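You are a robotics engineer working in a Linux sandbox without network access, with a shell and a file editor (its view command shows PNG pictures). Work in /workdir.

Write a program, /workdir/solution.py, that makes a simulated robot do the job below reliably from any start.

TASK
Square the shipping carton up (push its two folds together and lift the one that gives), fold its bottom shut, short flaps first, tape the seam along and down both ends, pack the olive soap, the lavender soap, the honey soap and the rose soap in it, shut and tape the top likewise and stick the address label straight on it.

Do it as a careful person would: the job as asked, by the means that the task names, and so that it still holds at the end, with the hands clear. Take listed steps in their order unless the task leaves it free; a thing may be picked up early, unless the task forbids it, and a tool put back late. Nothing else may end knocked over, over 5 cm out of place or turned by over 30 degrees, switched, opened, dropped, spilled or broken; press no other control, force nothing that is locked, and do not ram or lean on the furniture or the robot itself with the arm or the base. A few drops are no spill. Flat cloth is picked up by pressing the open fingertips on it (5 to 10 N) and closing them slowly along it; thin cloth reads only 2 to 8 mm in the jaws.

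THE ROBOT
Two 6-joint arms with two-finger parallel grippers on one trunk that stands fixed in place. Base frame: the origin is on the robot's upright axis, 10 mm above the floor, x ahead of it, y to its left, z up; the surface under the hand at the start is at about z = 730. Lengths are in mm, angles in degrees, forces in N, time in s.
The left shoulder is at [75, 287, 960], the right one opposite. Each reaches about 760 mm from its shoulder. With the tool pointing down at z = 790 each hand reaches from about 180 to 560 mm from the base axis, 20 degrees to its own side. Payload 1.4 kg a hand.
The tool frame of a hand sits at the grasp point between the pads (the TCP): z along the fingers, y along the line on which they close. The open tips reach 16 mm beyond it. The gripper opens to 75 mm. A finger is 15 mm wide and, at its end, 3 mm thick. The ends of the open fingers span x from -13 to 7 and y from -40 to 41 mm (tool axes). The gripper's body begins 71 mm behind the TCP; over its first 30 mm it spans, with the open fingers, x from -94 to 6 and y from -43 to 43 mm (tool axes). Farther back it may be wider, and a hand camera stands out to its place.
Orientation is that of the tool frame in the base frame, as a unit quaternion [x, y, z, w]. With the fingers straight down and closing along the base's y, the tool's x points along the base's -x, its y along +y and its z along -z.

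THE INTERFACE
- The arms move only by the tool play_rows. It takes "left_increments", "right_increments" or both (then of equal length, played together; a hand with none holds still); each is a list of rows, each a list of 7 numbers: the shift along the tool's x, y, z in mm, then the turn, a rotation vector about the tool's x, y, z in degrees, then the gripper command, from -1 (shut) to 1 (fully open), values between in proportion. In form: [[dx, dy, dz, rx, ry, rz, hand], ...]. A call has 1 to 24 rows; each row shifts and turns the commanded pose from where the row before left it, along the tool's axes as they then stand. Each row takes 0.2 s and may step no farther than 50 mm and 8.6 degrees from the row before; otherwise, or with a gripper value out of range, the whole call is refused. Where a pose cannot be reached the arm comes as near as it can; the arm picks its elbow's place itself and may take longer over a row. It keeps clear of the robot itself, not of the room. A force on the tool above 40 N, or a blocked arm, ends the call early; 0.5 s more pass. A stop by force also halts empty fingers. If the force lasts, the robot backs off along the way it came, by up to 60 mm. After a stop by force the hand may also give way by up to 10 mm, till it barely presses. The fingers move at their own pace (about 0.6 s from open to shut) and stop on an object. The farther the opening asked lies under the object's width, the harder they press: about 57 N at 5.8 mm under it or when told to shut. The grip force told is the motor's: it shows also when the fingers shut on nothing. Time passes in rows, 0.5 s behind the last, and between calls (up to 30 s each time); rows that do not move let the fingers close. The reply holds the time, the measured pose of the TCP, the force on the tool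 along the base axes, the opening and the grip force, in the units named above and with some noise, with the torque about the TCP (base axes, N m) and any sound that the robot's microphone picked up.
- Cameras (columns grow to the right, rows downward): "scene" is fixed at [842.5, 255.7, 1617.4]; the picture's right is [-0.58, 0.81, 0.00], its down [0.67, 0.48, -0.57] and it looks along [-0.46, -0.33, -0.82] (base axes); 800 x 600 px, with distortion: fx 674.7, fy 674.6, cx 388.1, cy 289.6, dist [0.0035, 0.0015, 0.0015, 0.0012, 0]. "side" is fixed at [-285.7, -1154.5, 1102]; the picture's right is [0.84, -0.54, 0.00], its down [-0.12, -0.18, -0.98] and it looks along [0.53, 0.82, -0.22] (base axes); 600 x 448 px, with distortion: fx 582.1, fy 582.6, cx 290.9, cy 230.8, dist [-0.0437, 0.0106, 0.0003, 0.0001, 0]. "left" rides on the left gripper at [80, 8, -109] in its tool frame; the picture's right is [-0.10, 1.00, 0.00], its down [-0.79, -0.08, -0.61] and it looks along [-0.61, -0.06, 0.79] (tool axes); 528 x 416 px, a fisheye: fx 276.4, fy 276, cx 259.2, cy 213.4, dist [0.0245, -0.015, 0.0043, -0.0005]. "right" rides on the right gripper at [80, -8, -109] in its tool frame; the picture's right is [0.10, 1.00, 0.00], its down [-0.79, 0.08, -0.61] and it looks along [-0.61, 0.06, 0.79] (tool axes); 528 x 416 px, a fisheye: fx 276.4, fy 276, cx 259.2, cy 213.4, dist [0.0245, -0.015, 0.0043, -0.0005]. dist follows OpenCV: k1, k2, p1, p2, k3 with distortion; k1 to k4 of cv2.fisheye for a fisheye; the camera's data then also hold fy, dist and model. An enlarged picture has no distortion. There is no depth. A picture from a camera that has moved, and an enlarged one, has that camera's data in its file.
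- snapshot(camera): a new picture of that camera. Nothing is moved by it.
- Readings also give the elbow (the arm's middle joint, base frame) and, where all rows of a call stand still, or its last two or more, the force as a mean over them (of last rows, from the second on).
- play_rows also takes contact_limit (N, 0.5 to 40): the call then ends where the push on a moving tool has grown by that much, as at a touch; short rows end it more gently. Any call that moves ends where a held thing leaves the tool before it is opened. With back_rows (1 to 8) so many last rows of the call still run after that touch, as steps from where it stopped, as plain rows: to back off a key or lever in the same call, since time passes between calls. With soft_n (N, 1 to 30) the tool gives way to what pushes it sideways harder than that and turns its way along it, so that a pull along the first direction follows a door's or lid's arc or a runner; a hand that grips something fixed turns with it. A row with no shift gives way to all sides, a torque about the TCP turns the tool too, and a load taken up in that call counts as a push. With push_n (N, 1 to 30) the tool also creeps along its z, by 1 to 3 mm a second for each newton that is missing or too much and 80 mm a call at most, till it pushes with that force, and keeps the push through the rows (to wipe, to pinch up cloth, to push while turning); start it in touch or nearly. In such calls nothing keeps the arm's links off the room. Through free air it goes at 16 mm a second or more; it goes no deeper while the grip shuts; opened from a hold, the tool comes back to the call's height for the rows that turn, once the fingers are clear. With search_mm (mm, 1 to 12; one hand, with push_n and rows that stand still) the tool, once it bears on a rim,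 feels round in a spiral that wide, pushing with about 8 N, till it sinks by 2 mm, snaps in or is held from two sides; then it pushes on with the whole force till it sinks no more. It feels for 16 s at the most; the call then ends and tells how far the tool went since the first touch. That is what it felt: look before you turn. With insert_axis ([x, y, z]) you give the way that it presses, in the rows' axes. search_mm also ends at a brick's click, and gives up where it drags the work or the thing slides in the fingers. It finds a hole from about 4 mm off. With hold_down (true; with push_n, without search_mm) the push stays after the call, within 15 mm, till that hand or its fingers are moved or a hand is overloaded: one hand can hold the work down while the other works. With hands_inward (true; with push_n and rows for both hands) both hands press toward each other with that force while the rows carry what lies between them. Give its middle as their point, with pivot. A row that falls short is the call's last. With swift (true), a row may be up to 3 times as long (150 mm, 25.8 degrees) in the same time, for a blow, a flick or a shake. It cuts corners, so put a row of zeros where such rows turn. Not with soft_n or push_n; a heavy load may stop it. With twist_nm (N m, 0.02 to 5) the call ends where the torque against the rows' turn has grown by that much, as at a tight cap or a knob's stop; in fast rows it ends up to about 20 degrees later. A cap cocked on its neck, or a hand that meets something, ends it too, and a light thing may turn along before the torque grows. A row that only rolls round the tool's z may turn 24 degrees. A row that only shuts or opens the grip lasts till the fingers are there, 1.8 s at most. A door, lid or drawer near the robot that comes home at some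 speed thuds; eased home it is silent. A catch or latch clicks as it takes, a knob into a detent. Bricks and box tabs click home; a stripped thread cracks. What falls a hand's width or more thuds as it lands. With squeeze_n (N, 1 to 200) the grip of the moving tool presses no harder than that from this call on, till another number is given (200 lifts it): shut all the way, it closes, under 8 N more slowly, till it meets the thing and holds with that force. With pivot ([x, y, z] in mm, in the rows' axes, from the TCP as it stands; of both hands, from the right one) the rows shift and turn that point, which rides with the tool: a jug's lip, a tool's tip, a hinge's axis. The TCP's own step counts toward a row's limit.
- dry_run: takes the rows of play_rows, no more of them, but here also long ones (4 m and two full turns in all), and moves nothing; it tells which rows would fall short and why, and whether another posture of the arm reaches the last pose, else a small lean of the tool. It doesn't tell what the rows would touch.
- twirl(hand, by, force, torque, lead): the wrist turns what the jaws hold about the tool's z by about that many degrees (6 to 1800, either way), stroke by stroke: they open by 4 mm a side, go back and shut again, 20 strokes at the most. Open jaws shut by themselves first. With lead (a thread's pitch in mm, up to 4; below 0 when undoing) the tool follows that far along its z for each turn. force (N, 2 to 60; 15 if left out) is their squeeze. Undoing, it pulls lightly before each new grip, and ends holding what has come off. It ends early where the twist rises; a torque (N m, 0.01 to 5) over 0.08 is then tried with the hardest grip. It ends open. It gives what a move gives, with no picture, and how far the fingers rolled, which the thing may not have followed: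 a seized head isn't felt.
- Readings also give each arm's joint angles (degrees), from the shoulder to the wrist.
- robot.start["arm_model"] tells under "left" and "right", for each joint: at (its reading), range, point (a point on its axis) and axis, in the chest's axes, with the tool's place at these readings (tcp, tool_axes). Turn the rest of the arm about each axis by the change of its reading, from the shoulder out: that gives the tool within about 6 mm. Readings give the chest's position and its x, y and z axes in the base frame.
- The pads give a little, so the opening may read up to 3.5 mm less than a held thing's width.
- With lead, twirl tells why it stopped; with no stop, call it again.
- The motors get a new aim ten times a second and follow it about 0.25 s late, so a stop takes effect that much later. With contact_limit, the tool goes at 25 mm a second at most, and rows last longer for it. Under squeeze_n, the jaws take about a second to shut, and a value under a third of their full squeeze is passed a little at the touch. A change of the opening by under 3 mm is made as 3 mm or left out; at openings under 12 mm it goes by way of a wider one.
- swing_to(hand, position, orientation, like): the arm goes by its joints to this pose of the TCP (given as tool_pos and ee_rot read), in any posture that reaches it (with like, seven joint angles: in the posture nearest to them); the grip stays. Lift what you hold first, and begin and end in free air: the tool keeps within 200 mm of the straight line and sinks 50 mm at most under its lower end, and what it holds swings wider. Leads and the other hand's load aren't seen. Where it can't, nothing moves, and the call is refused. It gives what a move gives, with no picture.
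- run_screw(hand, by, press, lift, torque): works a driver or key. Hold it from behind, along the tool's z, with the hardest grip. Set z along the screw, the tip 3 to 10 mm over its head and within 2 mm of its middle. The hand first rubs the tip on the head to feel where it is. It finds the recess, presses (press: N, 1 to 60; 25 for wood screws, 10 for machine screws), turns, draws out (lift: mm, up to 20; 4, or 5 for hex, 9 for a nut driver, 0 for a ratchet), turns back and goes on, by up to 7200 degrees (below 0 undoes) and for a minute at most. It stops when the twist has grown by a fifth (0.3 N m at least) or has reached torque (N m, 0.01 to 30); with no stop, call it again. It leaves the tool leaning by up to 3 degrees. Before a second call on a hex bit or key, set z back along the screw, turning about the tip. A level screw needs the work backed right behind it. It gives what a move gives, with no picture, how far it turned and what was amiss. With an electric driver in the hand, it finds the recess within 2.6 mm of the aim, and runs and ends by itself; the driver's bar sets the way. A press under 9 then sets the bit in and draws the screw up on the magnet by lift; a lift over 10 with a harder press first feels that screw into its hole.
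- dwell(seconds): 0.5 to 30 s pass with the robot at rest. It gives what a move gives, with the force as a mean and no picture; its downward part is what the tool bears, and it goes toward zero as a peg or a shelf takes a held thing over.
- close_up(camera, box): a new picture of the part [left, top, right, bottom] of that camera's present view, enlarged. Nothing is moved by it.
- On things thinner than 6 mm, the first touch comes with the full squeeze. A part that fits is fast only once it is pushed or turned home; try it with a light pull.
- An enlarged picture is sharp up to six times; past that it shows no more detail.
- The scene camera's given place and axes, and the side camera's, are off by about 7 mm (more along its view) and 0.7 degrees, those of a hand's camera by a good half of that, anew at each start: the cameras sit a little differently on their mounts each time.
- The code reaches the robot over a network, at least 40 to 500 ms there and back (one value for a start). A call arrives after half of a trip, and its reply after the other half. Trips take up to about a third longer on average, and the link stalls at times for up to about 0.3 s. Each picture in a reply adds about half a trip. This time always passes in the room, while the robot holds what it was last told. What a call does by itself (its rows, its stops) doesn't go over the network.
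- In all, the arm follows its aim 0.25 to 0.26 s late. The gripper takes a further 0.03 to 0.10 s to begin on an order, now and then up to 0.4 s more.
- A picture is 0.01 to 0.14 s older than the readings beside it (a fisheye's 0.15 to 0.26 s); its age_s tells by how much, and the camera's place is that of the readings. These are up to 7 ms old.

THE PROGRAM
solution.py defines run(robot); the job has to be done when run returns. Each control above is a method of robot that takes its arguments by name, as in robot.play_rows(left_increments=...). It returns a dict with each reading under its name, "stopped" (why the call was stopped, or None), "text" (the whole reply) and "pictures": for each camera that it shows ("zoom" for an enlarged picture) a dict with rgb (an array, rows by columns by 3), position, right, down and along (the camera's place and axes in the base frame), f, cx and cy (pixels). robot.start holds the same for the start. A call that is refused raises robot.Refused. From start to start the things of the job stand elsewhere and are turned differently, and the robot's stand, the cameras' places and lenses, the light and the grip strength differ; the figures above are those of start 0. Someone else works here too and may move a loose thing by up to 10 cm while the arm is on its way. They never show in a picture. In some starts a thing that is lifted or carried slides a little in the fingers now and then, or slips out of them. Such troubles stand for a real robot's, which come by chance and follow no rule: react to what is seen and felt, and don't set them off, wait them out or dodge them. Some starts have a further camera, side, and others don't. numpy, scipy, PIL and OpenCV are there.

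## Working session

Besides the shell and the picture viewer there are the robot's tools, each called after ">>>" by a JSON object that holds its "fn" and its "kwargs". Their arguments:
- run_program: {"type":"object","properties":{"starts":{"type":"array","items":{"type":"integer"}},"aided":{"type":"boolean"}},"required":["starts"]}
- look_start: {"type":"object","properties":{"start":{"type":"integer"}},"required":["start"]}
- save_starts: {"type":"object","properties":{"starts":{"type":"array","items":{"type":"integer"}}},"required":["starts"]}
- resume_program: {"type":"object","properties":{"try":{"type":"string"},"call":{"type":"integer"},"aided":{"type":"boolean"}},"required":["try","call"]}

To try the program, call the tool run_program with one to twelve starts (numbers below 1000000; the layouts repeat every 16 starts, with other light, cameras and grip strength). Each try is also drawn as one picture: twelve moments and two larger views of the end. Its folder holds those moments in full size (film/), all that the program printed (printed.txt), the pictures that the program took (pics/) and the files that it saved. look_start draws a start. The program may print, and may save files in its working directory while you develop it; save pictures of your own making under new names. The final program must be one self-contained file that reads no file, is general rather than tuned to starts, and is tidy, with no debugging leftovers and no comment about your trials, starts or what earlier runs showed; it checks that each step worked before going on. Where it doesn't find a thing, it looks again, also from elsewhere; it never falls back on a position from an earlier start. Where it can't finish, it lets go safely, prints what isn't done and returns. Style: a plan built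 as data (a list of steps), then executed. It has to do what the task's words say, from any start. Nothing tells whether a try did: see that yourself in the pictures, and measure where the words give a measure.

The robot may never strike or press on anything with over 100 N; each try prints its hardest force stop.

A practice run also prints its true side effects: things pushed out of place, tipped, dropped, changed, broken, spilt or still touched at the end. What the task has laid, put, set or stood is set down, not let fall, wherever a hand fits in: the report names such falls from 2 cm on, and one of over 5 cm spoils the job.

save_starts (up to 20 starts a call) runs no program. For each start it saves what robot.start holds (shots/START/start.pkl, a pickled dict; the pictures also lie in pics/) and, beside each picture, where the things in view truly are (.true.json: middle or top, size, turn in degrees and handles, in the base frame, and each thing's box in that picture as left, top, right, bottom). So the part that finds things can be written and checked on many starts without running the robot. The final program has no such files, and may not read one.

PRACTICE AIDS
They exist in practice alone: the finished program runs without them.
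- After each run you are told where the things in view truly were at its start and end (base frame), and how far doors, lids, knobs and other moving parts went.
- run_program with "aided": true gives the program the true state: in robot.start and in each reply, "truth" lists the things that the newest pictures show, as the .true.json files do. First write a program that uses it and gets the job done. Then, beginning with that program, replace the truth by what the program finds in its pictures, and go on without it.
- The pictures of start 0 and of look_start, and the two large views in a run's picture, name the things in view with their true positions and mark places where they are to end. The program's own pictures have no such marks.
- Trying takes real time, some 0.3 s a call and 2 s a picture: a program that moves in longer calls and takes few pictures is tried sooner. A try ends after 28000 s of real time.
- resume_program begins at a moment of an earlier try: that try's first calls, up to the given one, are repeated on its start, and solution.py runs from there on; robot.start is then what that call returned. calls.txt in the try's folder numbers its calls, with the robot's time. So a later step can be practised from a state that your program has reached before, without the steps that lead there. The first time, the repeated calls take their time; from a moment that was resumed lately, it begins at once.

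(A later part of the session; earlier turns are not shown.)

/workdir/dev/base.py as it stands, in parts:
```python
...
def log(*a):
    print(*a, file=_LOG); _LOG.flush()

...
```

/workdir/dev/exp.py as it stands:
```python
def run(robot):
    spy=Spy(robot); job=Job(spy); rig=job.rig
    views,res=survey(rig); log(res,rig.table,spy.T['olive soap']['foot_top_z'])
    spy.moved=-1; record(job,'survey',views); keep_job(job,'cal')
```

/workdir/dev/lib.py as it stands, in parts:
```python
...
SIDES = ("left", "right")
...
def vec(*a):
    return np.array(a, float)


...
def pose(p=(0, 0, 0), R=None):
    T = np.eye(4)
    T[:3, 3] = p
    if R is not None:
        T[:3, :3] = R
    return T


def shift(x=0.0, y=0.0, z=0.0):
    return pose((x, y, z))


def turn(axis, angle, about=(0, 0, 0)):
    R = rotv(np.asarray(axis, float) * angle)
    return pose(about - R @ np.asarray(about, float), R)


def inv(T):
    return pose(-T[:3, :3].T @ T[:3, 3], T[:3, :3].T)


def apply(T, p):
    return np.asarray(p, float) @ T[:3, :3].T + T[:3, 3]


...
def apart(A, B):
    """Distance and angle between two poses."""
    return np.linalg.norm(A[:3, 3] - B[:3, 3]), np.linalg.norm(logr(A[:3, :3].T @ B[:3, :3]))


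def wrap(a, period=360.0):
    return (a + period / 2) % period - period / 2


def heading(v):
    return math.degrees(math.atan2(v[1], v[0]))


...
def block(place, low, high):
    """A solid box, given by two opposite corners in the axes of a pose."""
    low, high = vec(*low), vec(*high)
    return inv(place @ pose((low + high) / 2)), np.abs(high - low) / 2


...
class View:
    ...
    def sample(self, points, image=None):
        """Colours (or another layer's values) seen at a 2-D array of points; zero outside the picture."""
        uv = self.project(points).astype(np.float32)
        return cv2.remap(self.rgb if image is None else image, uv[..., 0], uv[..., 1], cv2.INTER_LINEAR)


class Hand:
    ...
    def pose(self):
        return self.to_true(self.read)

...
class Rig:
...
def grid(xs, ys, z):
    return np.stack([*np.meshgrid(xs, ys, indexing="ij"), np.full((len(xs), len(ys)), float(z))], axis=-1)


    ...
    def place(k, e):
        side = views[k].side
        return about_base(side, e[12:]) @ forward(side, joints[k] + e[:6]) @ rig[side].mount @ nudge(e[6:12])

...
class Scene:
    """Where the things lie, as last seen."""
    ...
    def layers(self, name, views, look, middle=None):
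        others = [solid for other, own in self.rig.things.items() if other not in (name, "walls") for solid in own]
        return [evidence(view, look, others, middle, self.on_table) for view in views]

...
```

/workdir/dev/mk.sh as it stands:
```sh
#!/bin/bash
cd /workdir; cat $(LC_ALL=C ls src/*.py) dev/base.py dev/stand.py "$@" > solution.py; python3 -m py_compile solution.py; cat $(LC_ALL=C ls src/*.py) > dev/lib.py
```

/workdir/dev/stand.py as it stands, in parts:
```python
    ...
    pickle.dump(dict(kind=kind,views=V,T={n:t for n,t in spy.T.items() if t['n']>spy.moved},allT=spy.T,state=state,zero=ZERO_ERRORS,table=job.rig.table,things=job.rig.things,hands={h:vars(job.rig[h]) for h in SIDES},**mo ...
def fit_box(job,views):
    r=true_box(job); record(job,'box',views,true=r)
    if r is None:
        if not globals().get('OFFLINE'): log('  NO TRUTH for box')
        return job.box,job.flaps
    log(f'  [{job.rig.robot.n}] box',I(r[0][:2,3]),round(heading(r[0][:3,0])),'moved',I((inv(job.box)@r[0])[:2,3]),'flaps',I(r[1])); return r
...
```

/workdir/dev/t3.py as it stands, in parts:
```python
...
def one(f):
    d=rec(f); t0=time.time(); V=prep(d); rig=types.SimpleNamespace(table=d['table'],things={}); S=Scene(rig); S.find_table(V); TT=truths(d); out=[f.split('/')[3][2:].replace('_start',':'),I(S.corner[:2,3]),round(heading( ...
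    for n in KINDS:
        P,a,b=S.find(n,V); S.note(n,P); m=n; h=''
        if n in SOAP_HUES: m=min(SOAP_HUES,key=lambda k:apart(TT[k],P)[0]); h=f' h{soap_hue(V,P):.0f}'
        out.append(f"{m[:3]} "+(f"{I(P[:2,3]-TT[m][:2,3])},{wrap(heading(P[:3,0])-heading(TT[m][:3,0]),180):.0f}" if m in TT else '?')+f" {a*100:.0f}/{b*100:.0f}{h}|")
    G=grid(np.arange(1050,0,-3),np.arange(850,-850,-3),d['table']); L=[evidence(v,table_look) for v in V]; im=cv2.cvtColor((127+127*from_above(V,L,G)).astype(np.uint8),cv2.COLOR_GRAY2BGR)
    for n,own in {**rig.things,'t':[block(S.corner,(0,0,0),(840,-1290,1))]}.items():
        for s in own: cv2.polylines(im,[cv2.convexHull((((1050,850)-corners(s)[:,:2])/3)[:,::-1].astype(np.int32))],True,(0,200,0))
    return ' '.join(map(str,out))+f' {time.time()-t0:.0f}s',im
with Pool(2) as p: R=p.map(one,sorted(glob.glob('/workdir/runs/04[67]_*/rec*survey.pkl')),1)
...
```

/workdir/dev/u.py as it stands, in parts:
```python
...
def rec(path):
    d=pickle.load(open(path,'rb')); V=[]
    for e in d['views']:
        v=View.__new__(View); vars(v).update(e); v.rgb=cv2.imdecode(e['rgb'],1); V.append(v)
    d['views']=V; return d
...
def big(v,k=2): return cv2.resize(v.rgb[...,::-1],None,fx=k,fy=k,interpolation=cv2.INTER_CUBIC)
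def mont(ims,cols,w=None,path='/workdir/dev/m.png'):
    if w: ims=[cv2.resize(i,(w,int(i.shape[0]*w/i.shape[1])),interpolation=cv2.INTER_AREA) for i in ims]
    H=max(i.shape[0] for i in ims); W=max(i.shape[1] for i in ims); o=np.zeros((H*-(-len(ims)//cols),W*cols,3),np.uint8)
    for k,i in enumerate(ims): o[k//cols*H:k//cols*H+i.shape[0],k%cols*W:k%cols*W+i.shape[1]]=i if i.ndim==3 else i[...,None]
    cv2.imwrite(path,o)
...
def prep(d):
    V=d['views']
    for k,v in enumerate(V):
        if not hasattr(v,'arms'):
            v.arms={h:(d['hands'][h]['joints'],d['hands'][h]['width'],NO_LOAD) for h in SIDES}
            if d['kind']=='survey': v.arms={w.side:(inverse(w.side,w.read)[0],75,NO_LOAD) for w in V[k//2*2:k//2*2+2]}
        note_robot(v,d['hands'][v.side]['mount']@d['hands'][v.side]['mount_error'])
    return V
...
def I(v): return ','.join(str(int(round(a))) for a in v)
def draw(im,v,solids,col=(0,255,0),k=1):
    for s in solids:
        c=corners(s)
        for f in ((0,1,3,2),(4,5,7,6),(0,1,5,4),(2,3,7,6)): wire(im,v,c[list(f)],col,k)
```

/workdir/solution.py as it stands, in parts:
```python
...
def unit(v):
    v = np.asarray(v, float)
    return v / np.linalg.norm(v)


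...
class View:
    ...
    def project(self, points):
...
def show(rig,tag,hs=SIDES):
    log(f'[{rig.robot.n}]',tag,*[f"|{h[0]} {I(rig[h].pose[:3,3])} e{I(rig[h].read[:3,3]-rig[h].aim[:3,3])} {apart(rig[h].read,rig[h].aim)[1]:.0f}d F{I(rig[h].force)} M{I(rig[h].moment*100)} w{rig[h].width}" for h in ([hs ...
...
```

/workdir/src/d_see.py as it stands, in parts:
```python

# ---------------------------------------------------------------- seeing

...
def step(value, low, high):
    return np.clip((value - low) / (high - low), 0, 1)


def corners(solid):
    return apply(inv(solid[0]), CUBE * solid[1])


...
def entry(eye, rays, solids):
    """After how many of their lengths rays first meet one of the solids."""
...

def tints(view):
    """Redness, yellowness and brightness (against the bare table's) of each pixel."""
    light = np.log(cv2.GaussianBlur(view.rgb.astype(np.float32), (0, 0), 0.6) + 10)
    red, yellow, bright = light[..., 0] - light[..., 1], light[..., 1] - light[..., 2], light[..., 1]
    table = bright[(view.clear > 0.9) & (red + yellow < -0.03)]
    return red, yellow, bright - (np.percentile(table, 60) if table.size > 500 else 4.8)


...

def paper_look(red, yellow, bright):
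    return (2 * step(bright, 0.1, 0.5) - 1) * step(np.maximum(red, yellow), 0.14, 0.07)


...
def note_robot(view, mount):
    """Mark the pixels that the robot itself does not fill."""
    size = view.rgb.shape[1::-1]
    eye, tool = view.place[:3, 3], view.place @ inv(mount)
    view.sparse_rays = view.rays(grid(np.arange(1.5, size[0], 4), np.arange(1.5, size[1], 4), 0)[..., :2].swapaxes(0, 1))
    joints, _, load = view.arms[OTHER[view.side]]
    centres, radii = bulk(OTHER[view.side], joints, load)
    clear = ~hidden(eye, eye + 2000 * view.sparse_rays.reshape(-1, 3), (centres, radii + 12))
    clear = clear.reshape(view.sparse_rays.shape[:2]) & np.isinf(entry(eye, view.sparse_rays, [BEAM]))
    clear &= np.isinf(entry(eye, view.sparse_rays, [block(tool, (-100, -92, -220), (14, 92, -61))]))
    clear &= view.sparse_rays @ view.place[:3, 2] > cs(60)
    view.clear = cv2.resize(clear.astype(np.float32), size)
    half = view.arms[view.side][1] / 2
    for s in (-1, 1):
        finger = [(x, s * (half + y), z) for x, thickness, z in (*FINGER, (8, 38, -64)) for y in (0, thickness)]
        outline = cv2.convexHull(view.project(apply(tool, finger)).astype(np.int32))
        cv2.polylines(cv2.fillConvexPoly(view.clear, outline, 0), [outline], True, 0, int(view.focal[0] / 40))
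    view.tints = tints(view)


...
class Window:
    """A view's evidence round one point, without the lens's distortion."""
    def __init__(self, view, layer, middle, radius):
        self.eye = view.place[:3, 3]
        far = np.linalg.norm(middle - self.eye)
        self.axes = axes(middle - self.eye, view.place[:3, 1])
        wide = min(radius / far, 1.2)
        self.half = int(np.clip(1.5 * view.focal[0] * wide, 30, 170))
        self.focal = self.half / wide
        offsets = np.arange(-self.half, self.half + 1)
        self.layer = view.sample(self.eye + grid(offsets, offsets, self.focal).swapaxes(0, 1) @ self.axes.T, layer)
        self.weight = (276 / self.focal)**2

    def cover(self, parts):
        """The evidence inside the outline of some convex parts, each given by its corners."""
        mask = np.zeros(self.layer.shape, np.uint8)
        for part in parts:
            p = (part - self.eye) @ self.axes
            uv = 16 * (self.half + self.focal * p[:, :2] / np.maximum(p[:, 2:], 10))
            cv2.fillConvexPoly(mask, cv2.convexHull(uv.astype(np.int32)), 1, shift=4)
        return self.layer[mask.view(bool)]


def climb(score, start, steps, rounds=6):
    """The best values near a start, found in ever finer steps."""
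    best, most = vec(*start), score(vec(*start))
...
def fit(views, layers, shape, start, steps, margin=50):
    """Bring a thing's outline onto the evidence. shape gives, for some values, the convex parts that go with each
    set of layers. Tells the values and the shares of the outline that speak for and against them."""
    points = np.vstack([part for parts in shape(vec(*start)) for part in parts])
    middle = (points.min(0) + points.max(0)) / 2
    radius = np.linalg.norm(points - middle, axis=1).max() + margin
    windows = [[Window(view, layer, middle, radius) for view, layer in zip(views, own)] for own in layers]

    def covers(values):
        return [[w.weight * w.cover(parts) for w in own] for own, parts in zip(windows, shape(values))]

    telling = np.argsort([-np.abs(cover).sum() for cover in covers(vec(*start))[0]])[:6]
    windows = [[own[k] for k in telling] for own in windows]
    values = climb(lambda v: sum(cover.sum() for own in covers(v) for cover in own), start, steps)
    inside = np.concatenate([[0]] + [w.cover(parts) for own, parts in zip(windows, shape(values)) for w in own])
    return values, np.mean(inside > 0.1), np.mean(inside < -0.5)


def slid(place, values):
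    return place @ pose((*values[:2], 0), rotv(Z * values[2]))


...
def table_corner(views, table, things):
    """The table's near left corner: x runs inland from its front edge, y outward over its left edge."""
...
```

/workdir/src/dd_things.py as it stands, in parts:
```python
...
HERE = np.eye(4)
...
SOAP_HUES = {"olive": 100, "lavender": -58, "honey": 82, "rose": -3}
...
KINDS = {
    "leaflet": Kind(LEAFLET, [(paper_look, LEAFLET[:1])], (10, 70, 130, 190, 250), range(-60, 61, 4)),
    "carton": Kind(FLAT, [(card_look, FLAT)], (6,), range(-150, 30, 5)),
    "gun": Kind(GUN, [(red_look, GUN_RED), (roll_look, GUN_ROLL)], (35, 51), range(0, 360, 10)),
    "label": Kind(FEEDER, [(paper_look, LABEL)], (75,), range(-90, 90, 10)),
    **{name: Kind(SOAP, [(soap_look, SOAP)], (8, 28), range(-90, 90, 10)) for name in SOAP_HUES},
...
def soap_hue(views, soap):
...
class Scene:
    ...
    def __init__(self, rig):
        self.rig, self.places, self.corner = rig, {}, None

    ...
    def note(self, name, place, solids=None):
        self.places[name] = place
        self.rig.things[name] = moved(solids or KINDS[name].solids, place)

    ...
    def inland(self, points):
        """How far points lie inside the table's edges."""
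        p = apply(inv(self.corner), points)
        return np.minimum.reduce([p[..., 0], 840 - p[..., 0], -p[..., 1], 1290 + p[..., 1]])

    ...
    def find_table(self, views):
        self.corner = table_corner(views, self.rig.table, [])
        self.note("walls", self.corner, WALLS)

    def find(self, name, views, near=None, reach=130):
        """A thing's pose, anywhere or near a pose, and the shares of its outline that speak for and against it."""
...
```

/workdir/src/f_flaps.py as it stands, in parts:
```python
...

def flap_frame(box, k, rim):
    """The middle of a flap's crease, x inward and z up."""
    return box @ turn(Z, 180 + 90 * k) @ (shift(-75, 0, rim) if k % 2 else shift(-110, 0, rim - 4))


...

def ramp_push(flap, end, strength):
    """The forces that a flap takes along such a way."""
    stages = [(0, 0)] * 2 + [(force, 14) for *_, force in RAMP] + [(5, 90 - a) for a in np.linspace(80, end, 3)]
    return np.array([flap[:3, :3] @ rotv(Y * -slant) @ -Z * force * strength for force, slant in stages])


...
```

View /workdir/dev/m.png

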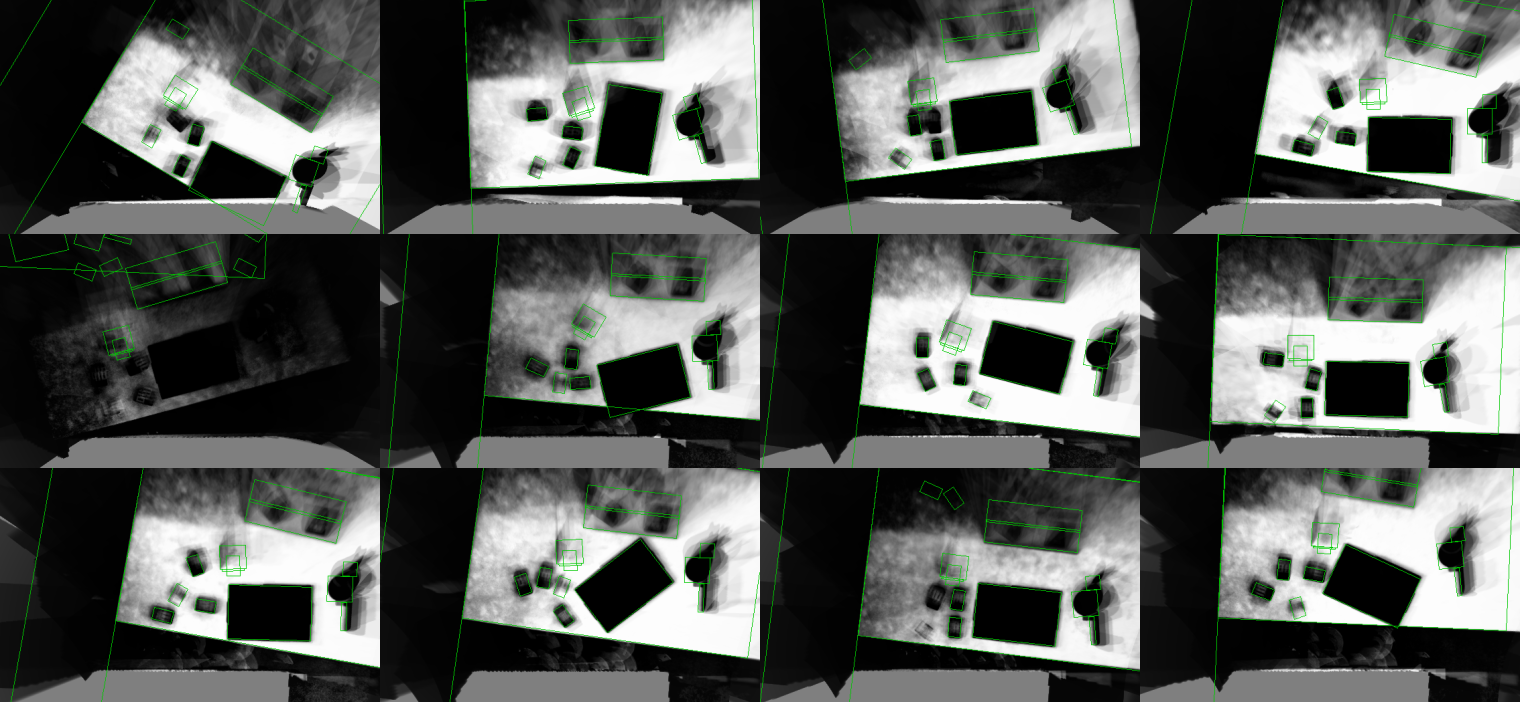

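```bash
cd /workdir && python3 - <<'E'
p='/workdir/src/d_see.py'; s=open(p).read()
a=s.index('def tints'); b=s.index('def paper_look')
s=s[:a]+'''def tints(view, cast):
    """Redness, yellowness and brightness of each pixel, all against the bare table's."""
    light = np.log(cv2.GaussianBlur(view.rgb.astype(np.float32), (0, 0), 0.6) + 10)
    unclipped = step(light.max(-1), 5.58, 5.5)
    red, yellow = (light[..., k] - light[..., k + 1] - cast[k] * unclipped for k in (0, 1))
    table = light[..., 1][(view.clear > 0.9) & (red + yellow < -0.03) & (red < 0.03)]
    return red, yellow, light[..., 1] - (np.percentile(table, 60) if table.size > 500 else 4.8)


def colour_cast(views, table):
    """By how much a camera shows the table redder and yellower than it is."""
    points = grid(np.arange(400, 650, 8), np.arange(-450, 300, 8), table)
    seen = np.vstack([np.stack([view.sample(points, tint) for tint in tints(view, (0, 0))], -1)
                      [view.sample(points, view.clear) > 0.9] for view in views])
    warmth = seen[:, 0] + seen[:, 1]
    return np.median(seen[warmth < np.percentile(warmth, 15) + 0.08, :2], axis=0) - (-0.04, -0.11)


def card_look(red, yellow, bright):
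    shade = np.clip(bright, -0.6, 0)
    return 2 * step(red + yellow + 0.3 * shade, 0.05, 0.28) * step(yellow + 0.1 * shade, 0.02, 0.12) * step(red, -0.05, 0) - 1


def soap_look(red, yellow, bright):
    shade = np.minimum(bright, 0)
    return 2 * np.maximum.reduce([step(red + 0.3 * shade, 0.03, 0.12), step(yellow + 0.3 * shade, 0.02, 0.2),
                                  step(red - yellow, 0.17, 0.27), step(bright, 0.3, 0.6)]) - 1


'''+s[b:]
s=s.replace("    view.tints = tints(view)\n","")
open(p,'w').write(s)
p='/workdir/src/dd_things.py'; s=open(p).read()
s=s.replace("""        self.corner = table_corner(views, self.rig.table, [])
""","""        self.casts = {side: colour_cast([view for view in views if view.side == side], self.rig.table) for side in SIDES}
        for view in views:
            view.tints = tints(view, self.casts[view.side])
        self.corner = table_corner(views, self.rig.table, [])
""").replace("self.rig, self.places, self.corner = rig, {}, None","self.rig, self.places, self.corner, self.casts = rig, {}, None, {}")
open(p,'w').write(s)
p='/workdir/dev/t3.py'; s=open(p).read()
a=s.index('    for n in KINDS'); b=s.index('    G=grid')
s=s[:a]+'''    F=[]
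    for n in KINDS:
        P,a,b=S.find(n,V); S.note(n,P); m=n; h=''
        if n in SOAP_HUES: m=min(SOAP_HUES,key=lambda k:apart(TT[k],P)[0]); h=f' h{soap_hue(V,P):.0f}'
        F.append((m,P,f" {a*100:.0f}/{b*100:.0f}{h}|"))
    g=least_squares(lambda v:np.ravel([(slid(HERE,v)@TT[m]-P)[:2,3] for m,P,_ in F if m in TT]),(0,0,0),loss='cauchy').x; TT={m:slid(HERE,g)@T for m,T in TT.items()}
    for m,P,t in F: out.append(f"{m[:3]} "+(f"{I((inv(TT[m])@P)[:2,3])},{wrap(heading(P[:3,0])-heading(TT[m][:3,0]),180):.0f}" if m in TT else '?')+t)
'''+s[b:]
open(p,'w').write(s)
E
dev/mk.sh dev/exp.py; OMP_NUM_THREADS=1 OPENBLAS_NUM_THREADS=1 python3 dev/t3.py
```

```text
6:0 292,485 -12 lea 0,0,-0 61/2| car -2,1,0 75/2| gun 16,0,4 68/4| lab 0,0,0 91/1| hon 0,0,1 93/5 h82| oli 0,2,-1 71/7 h101| lav 0,1,-1 71/4 h-61| ros 0,0,-0 92/4 h-5| 13s
6:14 502,486 -31 lea 3,-4,1 54/1| car 5,-1,1 57/4| gun 19,-4,2 56/2| lab -1,-1,-1 98/1| hon 0,0,-1 96/2 h82| lav 0,1,-0 83/2 h-65| oli 0,0,-1 72/4 h104| ros -1,0,-1 90/1 h-8| 12s
6:29 208,446 2 lea ? 64/1| car 0,1,-0 84/2| gun 14,-1,2 78/2| lab 0,0,-0 98/0| ros 0,0,1 88/2 h-4| hon 0,0,0 94/3 h81| oli -1,0,0 71/3 h103| lav 0,0,-0 83/2 h-66| 13s
6:34 235,467 7 lea ? 57/0| car 0,0,0 79/3| gun 13,3,2 79/3| lab -2,1,1 96/0| ros 0,-1,1 86/1 h-7| oli 0,-1,1 86/4 h104| lav -1,1,0 96/2 h-67| hon 0,0,1 92/3 h83| 12s
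6:5 358,333 -10 lea ? 60/1| car 1,3,0 83/2| gun ? 75/2| lab -1,0,0 98/0| lav 0,1,-1 97/2 h-67| oli 0,0,0 90/4 h104| ros 0,1,0 96/2 h-9| hon 0,-1,1 75/1 h79| 12s
6:9 123,602 15 lea ? 46/6| car 1,0,1 83/5| gun 16,4,2 80/6| lab -2,0,-0 89/2| hon 0,1,-0 91/1 h83| lav -2,0,-0 82/2 h-68| ros 0,0,-1 77/1 h-23| oli 1,-1,-1 67/6 h104| 13s
7:17 325,388 -5 lea ? 59/1| car 3,-1,1 56/1| gun 17,0,2 86/3| lab 0,0,0 91/0| hon 0,0,-0 93/2 h85| ros -1,0,-0 96/1 h4| oli 0,0,-1 90/4 h100| lav 0,0,-1 92/2 h-57| 14s
7:19 287,408 -7 lea ? 62/1| car 6,1,-0 54/1| gun 17,1,1 80/2| lab 0,0,0 85/0| ros 0,0,-0 89/1 h-15| hon 0,0,-1 95/3 h88| oli 0,0,0 89/3 h102| lav -1,0,0 84/3 h-61| 14s
7:20 209,536 -2 lea 4,0,0 57/0| car 0,0,1 62/1| gun 16,0,2 86/2| lab 0,0,1 99/0| hon 0,1,-0 92/0 h78| oli 0,0,0 88/1 h104| ros 0,0,-0 85/0 h-6| lav 0,0,-0 63/0 h-66| 14s
7:21 359,338 -10 lea ? 61/1| car 2,0,-0 58/1| gun 16,1,1 78/3| lab 0,0,-0 97/0| oli 1,-1,-1 87/3 h103| lav -1,1,-1 78/1 h-59| ros 0,0,0 92/2 h-12| hon -2,-1,-0 95/1 h83| 14s
7:22 366,481 -7 lea ? 67/1| car -1,-2,-1 55/1| gun 0,3,-0 92/2| lab -2,-3,-2 75/0| hon -4,1,-1 99/0 h81| lav 0,0,-1 93/2 h-67| oli 2,3,-2 88/3 h104| ros 2,0,-2 96/1 h-8| 14s
7:24 298,417 -7 lea ? 59/1| car 5,1,-1 51/1| gun 15,0,1 86/2| lab 0,-1,-1 98/0| hon 0,0,-0 94/3 h87| ros 0,0,-0 72/1 h-9| lav 0,0,-1 88/2 h-68| oli 0,0,-1 89/4 h105| 14s
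7:28 377,504 -2 lea ? 59/1| car 0,0,-0 59/1| gun 15,1,1 77/6| lab 0,0,1 80/0| ros 0,0,-0 84/1 h-12| oli 0,0,0 95/3 h102| hon -1,0,1 76/3 h88| lav 0,0,-0 94/1 h-64| 14s
```

```bash
cd /workdir && python3 - <<'E'
p='/workdir/src/d_see.py'; s=open(p).read()
s=s.replace("np.argsort([-np.abs(cover).sum() for cover in covers(vec(*start))[0]])[:6]","np.argsort([-w.telling(shape(vec(*start))[0]) for w in windows[0]])[:7]")
s=s.replace("""        self.weight = (276 / self.focal)**2
""","""        self.weight = 300 * far / self.focal**2  # a cell's area, counted more from close by
        self.far = far
""").replace("""        return self.layer[mask.view(bool)]
""","""        return self.layer[mask.view(bool)]

    def telling(self, parts):
        return np.abs(np.append(self.cover(parts), 0)).mean()**3 / self.far
""")
s=s.replace("""def slid(place""",'''def edge_support(view, edges, solids):
    """The length of some edges along which the picture shows a step or a line, less some for where it shows none."""
    eye = view.place[:3, 3]
    points = np.linspace(edges[:, 0], edges[:, 1], 14, axis=1)[:, 1:-1]
    along = edges[:, 1:] - edges[:, :1]
    across = np.cross(points - eye, along)
    across /= np.linalg.norm(across, axis=-1, keepdims=True)
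    a, b, c = (view.sample(points + d * across, view.tints[2]) for d in (-4, 0, 4))
    strength = step(np.abs(a - c) + 0.5 * np.abs(b - (a + c) / 2), 0.02, 0.3)
    shown = view.sample(points, view.clear) * (entry(eye, points - eye, solids) > 0.98)
    return ((strength - 0.3) * shown).mean(1) @ np.linalg.norm(along[:, 0], axis=1)


def slid(place''')
open(p,'w').write(s)
p='/workdir/src/f_flaps.py'; s=open(p).read()
a=s.index('# ------'); b=s.index('RAMP = ')
s=s[:a]+"# ---------------------------------------------------------------- folding the flaps\n\n"+s[b:]
a=s.index('def flap_frame'); b=s.index('def ramp_push'); s=s[:a]+s[b:]
open(p,'w').write(s)
E
cat > src/de_carton.py <<'E'


# ---------------------------------------------------------------- the standing carton
# Its frame lies on the table under its middle, x along the seam. Flaps 0 to 3 stand at +x, +y, -x and -y.

RIM_BOTTOM_UP, RIM_UPRIGHT = 167.0, 95.0  # heights of the long flaps' upper creases
CREASES = [turn(Z, 180 + 90 * k) @ (shift(-75, 0, 0) if k % 2 else shift(-110, 0, -4)) for k in range(4)]
FLAP_HALVES = (72, 107) * 2


def flap_frame(box, k, rim):
    """The middle of a flap's crease, x inward and z up."""
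    return box @ shift(0, 0, rim) @ CREASES[k]


def carton_solids(box, rim, angles):
    return [block(box, (-114, -79, 0), (114, 79, rim))] + [
        block(flap_frame(box, k, rim) @ turn(Y, angle), (-4, -half, 0), (0, half, 75))
        for k, (angle, half) in enumerate(zip(angles, FLAP_HALVES))]


def flap_angles(views, layers, box, rim, angles):
    """The flaps' angles that go best with the outline and the edges in the pictures."""
    windows = [Window(view, layer, apply(box, (0, 0, rim)), 230) for view, layer in zip(views, layers)]
    walls = [block(flap_frame(box, k, rim), (-4, -half - 7, -rim), (0, half + 7, 0)) for k, half in enumerate(FLAP_HALVES)]
    expected, angles = angles, list(angles)
    for k in (1, 3, 0, 2) * 2:
        solids, half = carton_solids(box, rim, angles), FLAP_HALVES[k]
        del solids[k + 1]
        rest, crease = [corners(solid) for solid in solids], flap_frame(box, k, rim)

        def score(angle):
            flap = crease @ turn(Y, angle)
            rim_points = apply(flap, [(-2, -half, 0), (-2, -half, 75), (-2, half, 75), (-2, half, 0)])
            edges = np.stack([rim_points[:-1], rim_points[1:]], 1)
            return (sum(w.weight * w.cover([*rest, rim_points]).sum() for w in windows) - 2 * abs(angle - expected[k])
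                    + 8 * sum(edge_support(view, edges, solids[1:] + walls) for view in views))

        angles[k] = max(range(-70, 112 - 18 * (k % 2), 2), key=score)
    return angles


def fit_box(views, layers, box, rim, angles):
    """The standing carton's pose and flaps near the given ones, and the shares of its outline for and against them."""
    def shape(values):
        return [[corners(solid) for solid in carton_solids(slid(box, values), rim, angles + free @ values[3:])]]

    for steps in (16, 4):
        free = np.eye(4)[:, np.abs(angles) < 35]
        values, shown, amiss = fit(views, [layers], shape, np.zeros(3 + free.shape[1]),
                                   steps * vec(1, 1, *[0.5] * (1 + free.shape[1])), 100)
        box = slid(box, values)
        angles = flap_angles(views, layers, box, rim, angles + free @ values[3:])
    return box, angles, shown, amiss
E
sed -i 's/^def fit_box(job,views):/def dev_fit_box(job,views):/' dev/stand.py; dev/mk.sh dev/exp.py; ls runs/0{05,43,44,45}_start7/*.pkl | tr '\n' ' '; cat > dev/t4.py <<'E'
import sys; sys.path.insert(0,'/workdir/dev')
from u import *
from multiprocessing import Pool
cv2.setNumThreads(1)
def one(f):
    d=rec(f); t0=time.time(); V=prep(d); st=d['state']; rig=types.SimpleNamespace(table=d['table'],things=d['things']); S=Scene(rig); S.corner=pose((230,600,733))
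    for v in V: v.tints=tints(v,(0,0))
    L=S.layers('carton',V,card_look,apply(st['box'],(0,0,st['rim'])))
    B,A,a,b=fit_box(V,L,st['box'],st['rim'],st['flaps']); tr=d['true']
    im=big(V[0],1); draw(im,V[0],carton_solids(B,st['rim'],A))
    return f"{f[14:17]} {f[-12:-8]} {I((B-tr[0])[:2,3])},{heading((inv(tr[0])@B)[:3,0]):.1f} est {I(A)} true {I(tr[1])} exp {I(st['flaps'])} {a:.2f} {b:.2f} {time.time()-t0:.1f}s",im[:300,64:464]
with Pool(2) as p: R=p.map(one,sorted(glob.glob('/workdir/runs/04[345]_*/rec*box.pkl')),1)
for r in R: print(r[0])
mont([r[1] for r in R][:12],4)
E
OMP_NUM_THREADS=1 OPENBLAS_NUM_THREADS=1 python3 dev/t4.py
```

```text
runs/005_start7/cal.pkl runs/005_start7/gun.pkl runs/005_start7/views.pkl runs/043_start7/gable.pkl runs/043_start7/rec_0231_box.pkl runs/043_start7/rec_0242_box.pkl runs/043_start7/rec_0254_box.pkl runs/043_start7/rec_0270_box.pkl runs/043_start7/rec_0282_box.pkl runs/043_start7/rec_0287_gun.pkl runs/043_start7/rec_0339_box.pkl runs/043_start7/taped.pkl runs/044_start7/rec_0352_box.pkl runs/044_start7/rec_0381_box.pkl runs/044_start7/upright.pkl runs/045_start7/rec_0395_box.pkl runs/045_start7/rec_0398_soap.pkl runs/045_start7/rec_0415_box.pkl runs/045_start7/rec_0418_soap.pkl runs/045_start7/rec_0433_soap.pkl runs/045_start7/rec_0450_box.pkl runs/045_start7/rec_0454_soap.pkl runs/045_start7/rec_0469_soap.pkl runs/045_start7/rec_0485_box.pkl runs/045_start7/rec_0489_soap.pkl multiprocessing.pool.RemoteTraceback: 
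"""
Traceback (most recent call last):
  File "/workdir/dev/t4.py", line 10, in one
    im=big(V[0],1); draw(im,V[0],carton_solids(B,st['rim'],A))
           ~^^^
IndexError: list index out of range
"""

The above exception was the direct cause of the following exception:

Traceback (most recent call last):
  File "/workdir/dev/t4.py", line 12, in <module>
    with Pool(2) as p: R=p.map(one,sorted(glob.glob('/workdir/runs/04[345]_*/rec*box.pkl')),1)
                         ~~~~~^^^^^^^^^^^^^^^^^^^^^^^^^^^^^^^^^^^^^^^^^^^^^^^^^^^^^^^^^^^^^^^^
IndexError: list index out of range
```

View /workdir/dev/m.png

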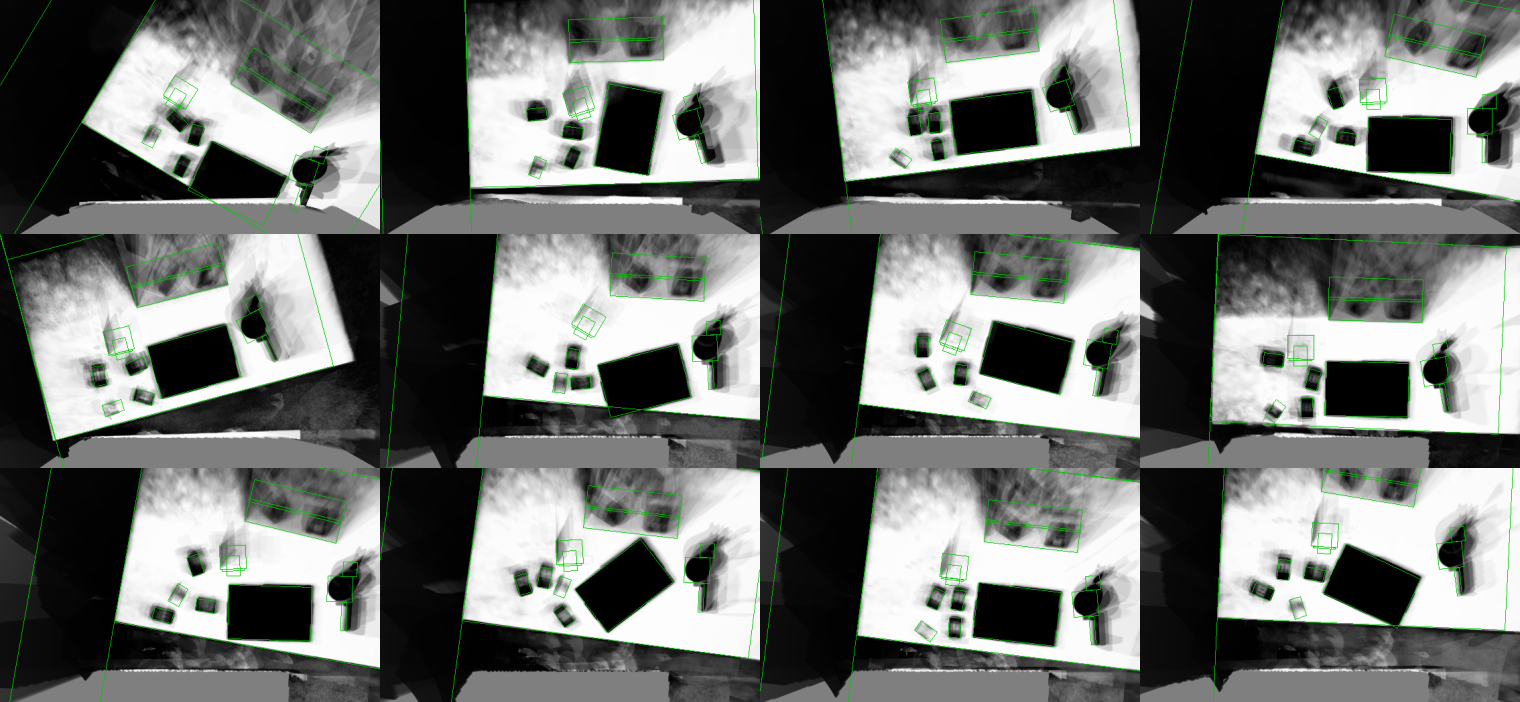

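```bash
cd /workdir && sed -i 's/1290 + p/1390 + p/' src/dd_things.py && sed -i "s/R=p.map(one,sorted(glob.glob('\/workdir\/runs\/04\[345\]_\*\/rec\*box.pkl')),1)/R=p.map(one,[f for f in sorted(glob.glob('\/workdir\/runs\/04[345]_*\/rec*box.pkl')) if rec(f)['views']],1)/" dev/t4.py && rm dev/m.png; OMP_NUM_THREADS=1 OPENBLAS_NUM_THREADS=1 python3 dev/t4.py 2>&1 | tail -14
```

```text
043 0231 -6,-13,-2.0 est -2,-2,-2,0 true 0,0,0,0 exp 0,0,0,0 0.80 0.12 1.0s
043 0242 -6,-10,-1.4 est 72,-4,-4,-2 true 73,-2,0,0 exp 75,0,0,0 0.84 0.09 1.0s
043 0254 -6,-6,-2.1 est 70,-8,8,2 true 73,-2,71,0 exp 73,-2,75,0 0.94 0.02 1.1s
043 0270 -6,-7,-2.6 est 24,-8,90,90 true 90,-2,90,90 exp 90,0,90,90 0.78 0.00 1.0s
043 0282 -6,-13,-1.3 est 46,50,66,56 true 89,50,89,53 exp 88,53,88,53 0.88 0.03 0.9s
043 0339 -7,-4,-1.0 est 42,44,8,54 true 90,90,90,90 exp 90,90,90,90 0.89 0.05 1.7s
044 0381 -6,-12,-1.2 est 2,-2,-2,0 true 0,1,1,1 exp 0,0,0,0 0.94 0.01 1.9s
045 0395 -3,-9,-1.5 est 2,2,-4,0 true 0,1,1,1 exp 0,1,1,1 0.92 0.00 1.0s
045 0415 -6,-10,-1.0 est -2,-4,0,0 true 0,-1,1,1 exp 0,1,1,1 0.92 0.02 1.1s
045 0450 -7,-8,-1.2 est 0,-4,0,0 true 0,-1,1,1 exp 0,-1,1,1 0.88 0.06 1.1s
045 0485 -5,-11,-1.3 est 0,-4,2,0 true 0,-1,1,1 exp 0,-1,1,1 0.88 0.07 1.1s
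```

View /workdir/dev/m.png

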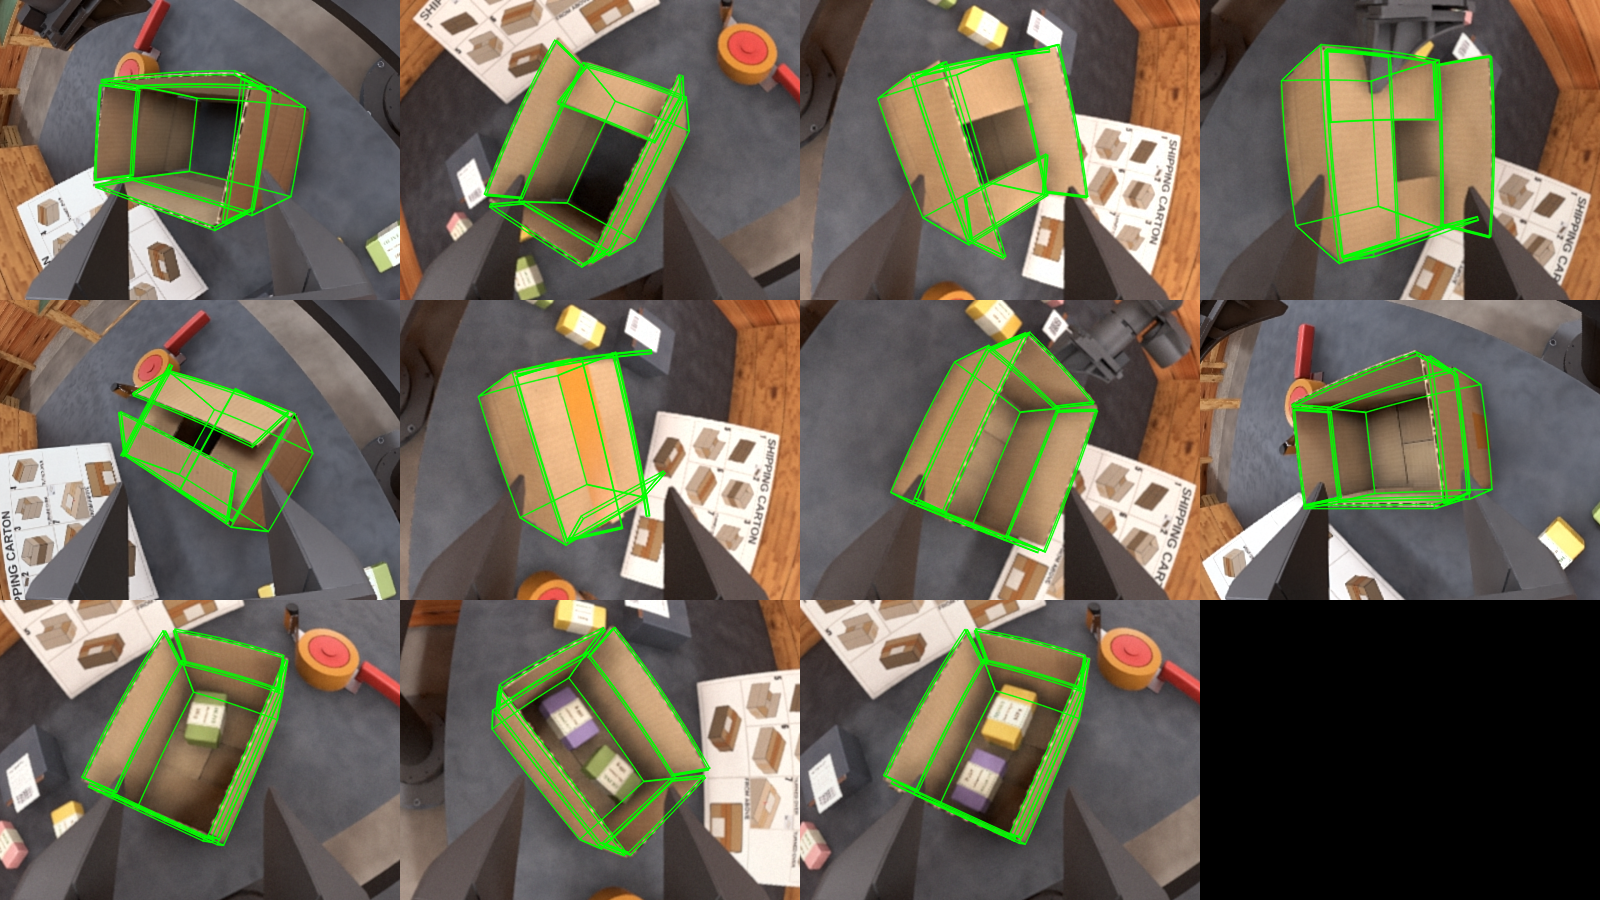

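```bash
cd /workdir && python3 - <<'E'
p='/workdir/src/d_see.py'; s=open(p).read()
s=s.replace("def edge_support(view, edges, solids):","""def without_edges(view, solids):
    \"\"\"The clear pixels of a view, but for those along the edges that some solids show.\"\"\"
    eye, mask = view.place[:3, 3], view.clear.copy()
    points = np.vstack([np.linspace(own[a], own[a | bit], 60) for own in map(corners, solids)
                        for a in range(8) for bit in (1, 2, 4) if not a & bit])
    for u, v in view.project(points[entry(eye, points - eye, solids) > 0.98]):
        cv2.circle(mask, (round(u), round(v)), 4, 0, -1)
    return mask


def edge_support(view, mask, edges, solids):""").replace("shown = view.sample(points, view.clear) * (entry","shown = view.sample(points, mask) * (entry")
s=s.replace("""    across /= np.linalg.norm(across, axis=-1, keepdims=True)
""","""    length = np.linalg.norm(across, axis=-1) / np.linalg.norm(points - eye, axis=-1)
    across /= np.linalg.norm(across, axis=-1, keepdims=True)
""").replace("return ((strength - 0.3) * shown).mean(1) @ np.linalg.norm(along[:, 0], axis=1)","return ((strength - 0.3) * shown * length).mean(1).sum()")
open(p,'w').write(s)
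p='/workdir/src/de_carton.py'; s=open(p).read()
a=s.index("        rest, crease"); b=s.index("    return angles")
s=s[:a]+'''        rest, crease = [corners(solid) for solid in solids], flap_frame(box, k, rim)
        masks = [without_edges(view, solids[1:] + walls) for view in views]

        def score(angle):
            flap = crease @ turn(Y, angle)
            outline = apply(flap, [(-2, -half, 0), (-2, -half, 75), (-2, half, 75), (-2, half, 0)])
            edges = np.stack([outline[:-1], outline[1:]], 1)
            total = -40 * math.sqrt(abs(angle - expected[k]) + 8)
            for view, w, mask in zip(views, windows, masks):
                facing = step(abs(flap[:3, 0] @ unit(w.eye - flap[:3, 3])), 0.1, 0.4)
                total += w.weight * (w.cover([*rest, outline]) - 0.2).sum()
                total += 8 * facing * edge_support(view, mask, edges, solids[1:] + walls)
            return total

        if k % 2 or max(angles[1::2]) < 40:
            angles[k] = max(range(-70, 112 - 18 * (k % 2), 2), key=score)
        else:
            angles[k] = 90
'''+s[b:]
open(p,'w').write(s)
E
dev/mk.sh dev/exp.py; OMP_NUM_THREADS=1 OPENBLAS_NUM_THREADS=1 python3 dev/t4.py 2>&1 | tail -14
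for r in 008 011 013 017; do echo "== $r"; sed -n '/^def run/,$p' runs/${r}_start7/solution.py | grep -v '^\s*$' | cut -c1-330; done
```

```text
043 0231 -6,-13,-2.0 est -2,-2,0,0 true 0,0,0,0 exp 0,0,0,0 0.80 0.12 1.3s
043 0242 -6,-10,-1.7 est 74,-4,-4,2 true 73,-2,0,0 exp 75,0,0,0 0.84 0.09 1.3s
043 0254 -6,-6,-2.1 est 74,-8,86,2 true 73,-2,71,0 exp 73,-2,75,0 0.94 0.02 1.4s
043 0270 -6,-7,-2.6 est 90,-8,90,92 true 90,-2,90,90 exp 90,0,90,90 0.78 0.00 0.9s
043 0282 -6,-13,-1.3 est 90,50,90,56 true 89,50,89,53 exp 88,53,88,53 0.88 0.03 0.7s
043 0339 -6,-7,-1.1 est 90,80,90,76 true 90,90,90,90 exp 90,90,90,90 0.94 0.01 1.4s
044 0381 -6,-12,-1.2 est 2,2,-2,4 true 0,1,1,1 exp 0,0,0,0 0.94 0.01 2.5s
045 0395 -3,-9,-1.5 est 0,4,2,-2 true 0,1,1,1 exp 0,1,1,1 0.92 0.00 1.3s
045 0415 -7,-10,-0.9 est -2,-4,24,32 true 0,-1,1,1 exp 0,1,1,1 0.93 0.02 1.3s
045 0450 -7,-8,-1.3 est -2,-4,0,18 true 0,-1,1,1 exp 0,-1,1,1 0.88 0.06 1.3s
045 0485 -6,-10,-1.4 est -2,-4,50,28 true 0,-1,1,1 exp 0,-1,1,1 0.88 0.07 1.4s
== 008
def run(robot):
    rig,spy,d=load(robot,'005_start7/cal'); L,R=rig['left'],rig['right']
    L.offsets=vec(-1.4,-1.09,-.65,-.64,.23,-.71); L.mount_error=pose((1.89,3.6,-1.24),rotv((-.06,.14,-.05)))
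    R.offsets=vec(-1.31,-1.17,-.08,2.49,-.07,1.17); R.mount_error=pose((-.52,-.17,4.32),rotv((-.28,.4,.41)))
    C=pose((412,-76,733),rotv(Z*-89)); u=C[:3,0]; w=C[:3,1]
    def tip(p,Rm,t): return pose(apply(C,p),Rm)@pose(-vec(*t))
    RL=axes(u*sn(28)-Z*cs(28),-u); RR=lambda t:axes(-u*sn(t)-Z*cs(t),-u)
    L.opening=0
    tl=(0,3,16); tr=(0,-39,16)
    rig.swing({'left':tip((-120,0,90),RL,tl),'right':tip((270,0,60),RR(20),tr)})
    rig.move({'left':tip((-120,0,20),RL,tl),'right':tip((270,0,20),RR(20),tr)})
    rig.move({'left':tip((-120,0,-15),RL,tl)},contact_limit=4,speed=20); zl=apply(inv(C)@L.pose,tl); log(zl)
    rig.move({'right':tip((270,0,-15),RR(20),tr)},contact_limit=4,speed=20); zr=apply(inv(C)@R.pose,tr); log(zr)
    zl=zl[2]+1; zr=zr[2]+1
    rig.move({'left':tip((-116,0,zl),RL,tl),'right':tip((266,0,zr),RR(20),tr)},speed=20)
    keep(rig,'sq',zl=zl,zr=zr)
    mid=apply(C,(75,0,60))
    for x in [260,255,250]:
        rig.move({'right':tip((x,0,zr),RR(20),tr)},speed=20); show(rig,f'x{x}'); spy.zoom('side',mid,550); spy.carton()
    for a,r in [(5,140),(12,138),(25,135),(45,132),(70,130),(90,130),(105,130),(90,130),(70,140),(60,190)]:
        rig.move({'right':tip((110+r*cs(a),0,zr+r*sn(a)),RR(min(45,20+a/2)),tr)},speed=50); show(rig,f'a{a}'); spy.zoom('side',mid,550); spy.carton()
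    rig.rest(10); spy.zoom('side',mid,550); spy.carton()
== 011
def run(robot):
    rig,spy,d=load(robot,'008_start7/sq'); L,R=rig['left'],rig['right']; zl,zr=d['zl'],d['zr']
    C=pose((412,-76,733),rotv(Z*-89)); u=C[:3,0]; w=C[:3,1]
    def tip(p,Rm,t): return pose(apply(C,p),Rm)@pose(-vec(*t))
    RL=axes(u*sn(28)-Z*cs(28),-u); RR=lambda t:axes(-u*sn(t)-Z*cs(t),-u)
    tl=(0,3,16); tr=(0,-39,16); mid=apply(C,(75,0,70))
    rig.move({'right':tip((266,0,zr+8),RR(20),tr)},speed=20)
    def go(f,a,r=150,pic=True,t=20):
        rig.move({'left':lean('left',tip((-116,0,zl),RL,tl),u*f*.7-Z*6),'right':lean('right',tip((100+r*cs(a),0,zr+3+r*sn(a)),RR(t),tr),-u*f)},speed=50); rig.rest()
        if pic:
            show(rig,f'f{f}a{a}r{r}','right'); spy.zoom('side',mid,520); spy.carton(I(apply(inv(C)@R.pose,tr)))
    go(2,2,pic=0); go(10,2,pic=0); go(10,10,pic=0); go(16,12); go(8,20); go(4,35); go(2,50); go(2,70); go(2,90); go(2,97); go(1,80); go(0,65); go(0,50); go(0,50,190)
    for k in range(2): rig.rest(15); spy.zoom('side',mid,520); spy.carton()
    keep(rig,'open')
== 013
def run(robot):
    rig,spy,d=load(robot,'011_start7/open'); L,R=rig['left'],rig['right']
    C=pose((407,-65,733),rotv(Z*-87)); u=C[:3,0]; w=C[:3,1]
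    def tip(p,Rm,t): return pose(apply(C,p),Rm)@pose(-vec(*t))
    RL=axes(w*sn(35)-Z*cs(35)+u*.2,w); RR=lambda t:axes(-u*sn(t)-Z*cs(t),-u)
    tl=(0,0,16); tr=(0,-39,16); mid=apply(C,(25,0,70))
    rig.move({'left':shift(0,10,150)@L.goal})
    rig.swing({'left':tip((-100,-150,150),RL,tl)})
    rig.move({'left':[tip((0,-150,40),RL,tl),tip((0,-112,15),RL,tl)]})
    rig.move({'left':lean('left',tip((0,-112,4),RL,tl),-Z*10)},speed=30)
    def go(f,a,r=150,pic=True,t=20):
        rig.move({'right':lean('right',tip((110+r*cs(a),0,6+r*sn(a)),RR(t),tr),-u*f)},speed=70); rig.rest()
        if pic:
            show(rig,f'f{f}a{a}r{r}','right'); spy.zoom('side',mid,520); spy.carton(I(apply(inv(C)@R.pose,tr)))
    now=48
    for A in (75,90,105,120,135,145):
        go(0,now-10,185,pic=0); go(0,now-8,150,pic=0)
        rig.move({'right':[lean('right',tip((112+150*cs(a),0,4+150*sn(a)),RR(20),tr),-u*2) for a in np.linspace(now,A,8)]},speed=80); rig.rest()
        show(rig,f'A{A}','right'); spy.zoom('side',mid,520); spy.carton('at')
        rig.move({'right':tip((112+150*cs(A),0,200),RR(20),tr)}); rig.rest(); spy.zoom('side',mid,520); spy.carton('free'); now=spy.T['left wall']['now']
        if now>84: break
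    rig.rest(25);  spy.zoom('side',mid,520); spy.carton()
    keep(rig,'open')
== 017
def run(robot):
    rig,spy,d=load(robot,'013_start7/open'); L,R=rig['left'],rig['right']
    C=pose((410,-70,733),rotv(Z*-87)); u=C[:3,0]; w=C[:3,1]; mid=apply(C,(0,0,140))
    def see(t,h='left'): rig.rest(); show(rig,t,h); spy.zoom('side',mid,600); spy.carton()
    rig.move({'left':[shift(-30,0,40)@L.goal,shift(-50,0,150)@L.goal],'right':shift(0,-250,30)@R.goal})
    G=lambda t:axes(w*sn(t)-Z*cs(t),w)
    edge=lambda a,dy=0:apply(C,(0,121+dy-242*cs(a)+156*sn(a),242*sn(a)+156*cs(a)))
    L.opening=45
    log(inverse('left',tip(edge(0),G(65),(-8,0,40))),inverse('left',tip(edge(90,-200),G(0),(-8,0,-10))))
    rig.swing({'left':tip(edge(0),G(65),(-8,0,40))}); see('pre')
    rig.move({'left':tip(edge(0),G(65),(-8,-12,-12))},speed=60); see('in')
    rig.move({'left':tip(edge(10),G(65),(-8,-20,-12))},speed=60); see('hook')
    for o in (30,15,0):
        L.opening=o; rig.move({'left':tip(edge(20-o/4.5),G(65),(-8,-max(0,o/2-2),-12))},speed=60)
    see('shut')
    for A in ([30,40,50,60],[70,80,90]):
        rig.move({'left':[tip(edge(a,-200*(a-20)/70),G(90-a),(-8,0,-12)) for a in A]},speed=100); see('a')
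    keep(rig,'held')
    rig.grip({'left':30}); rig.move({'left':shift(0,0,45)@L.goal}); see('free')
    keep(rig,'up')
```

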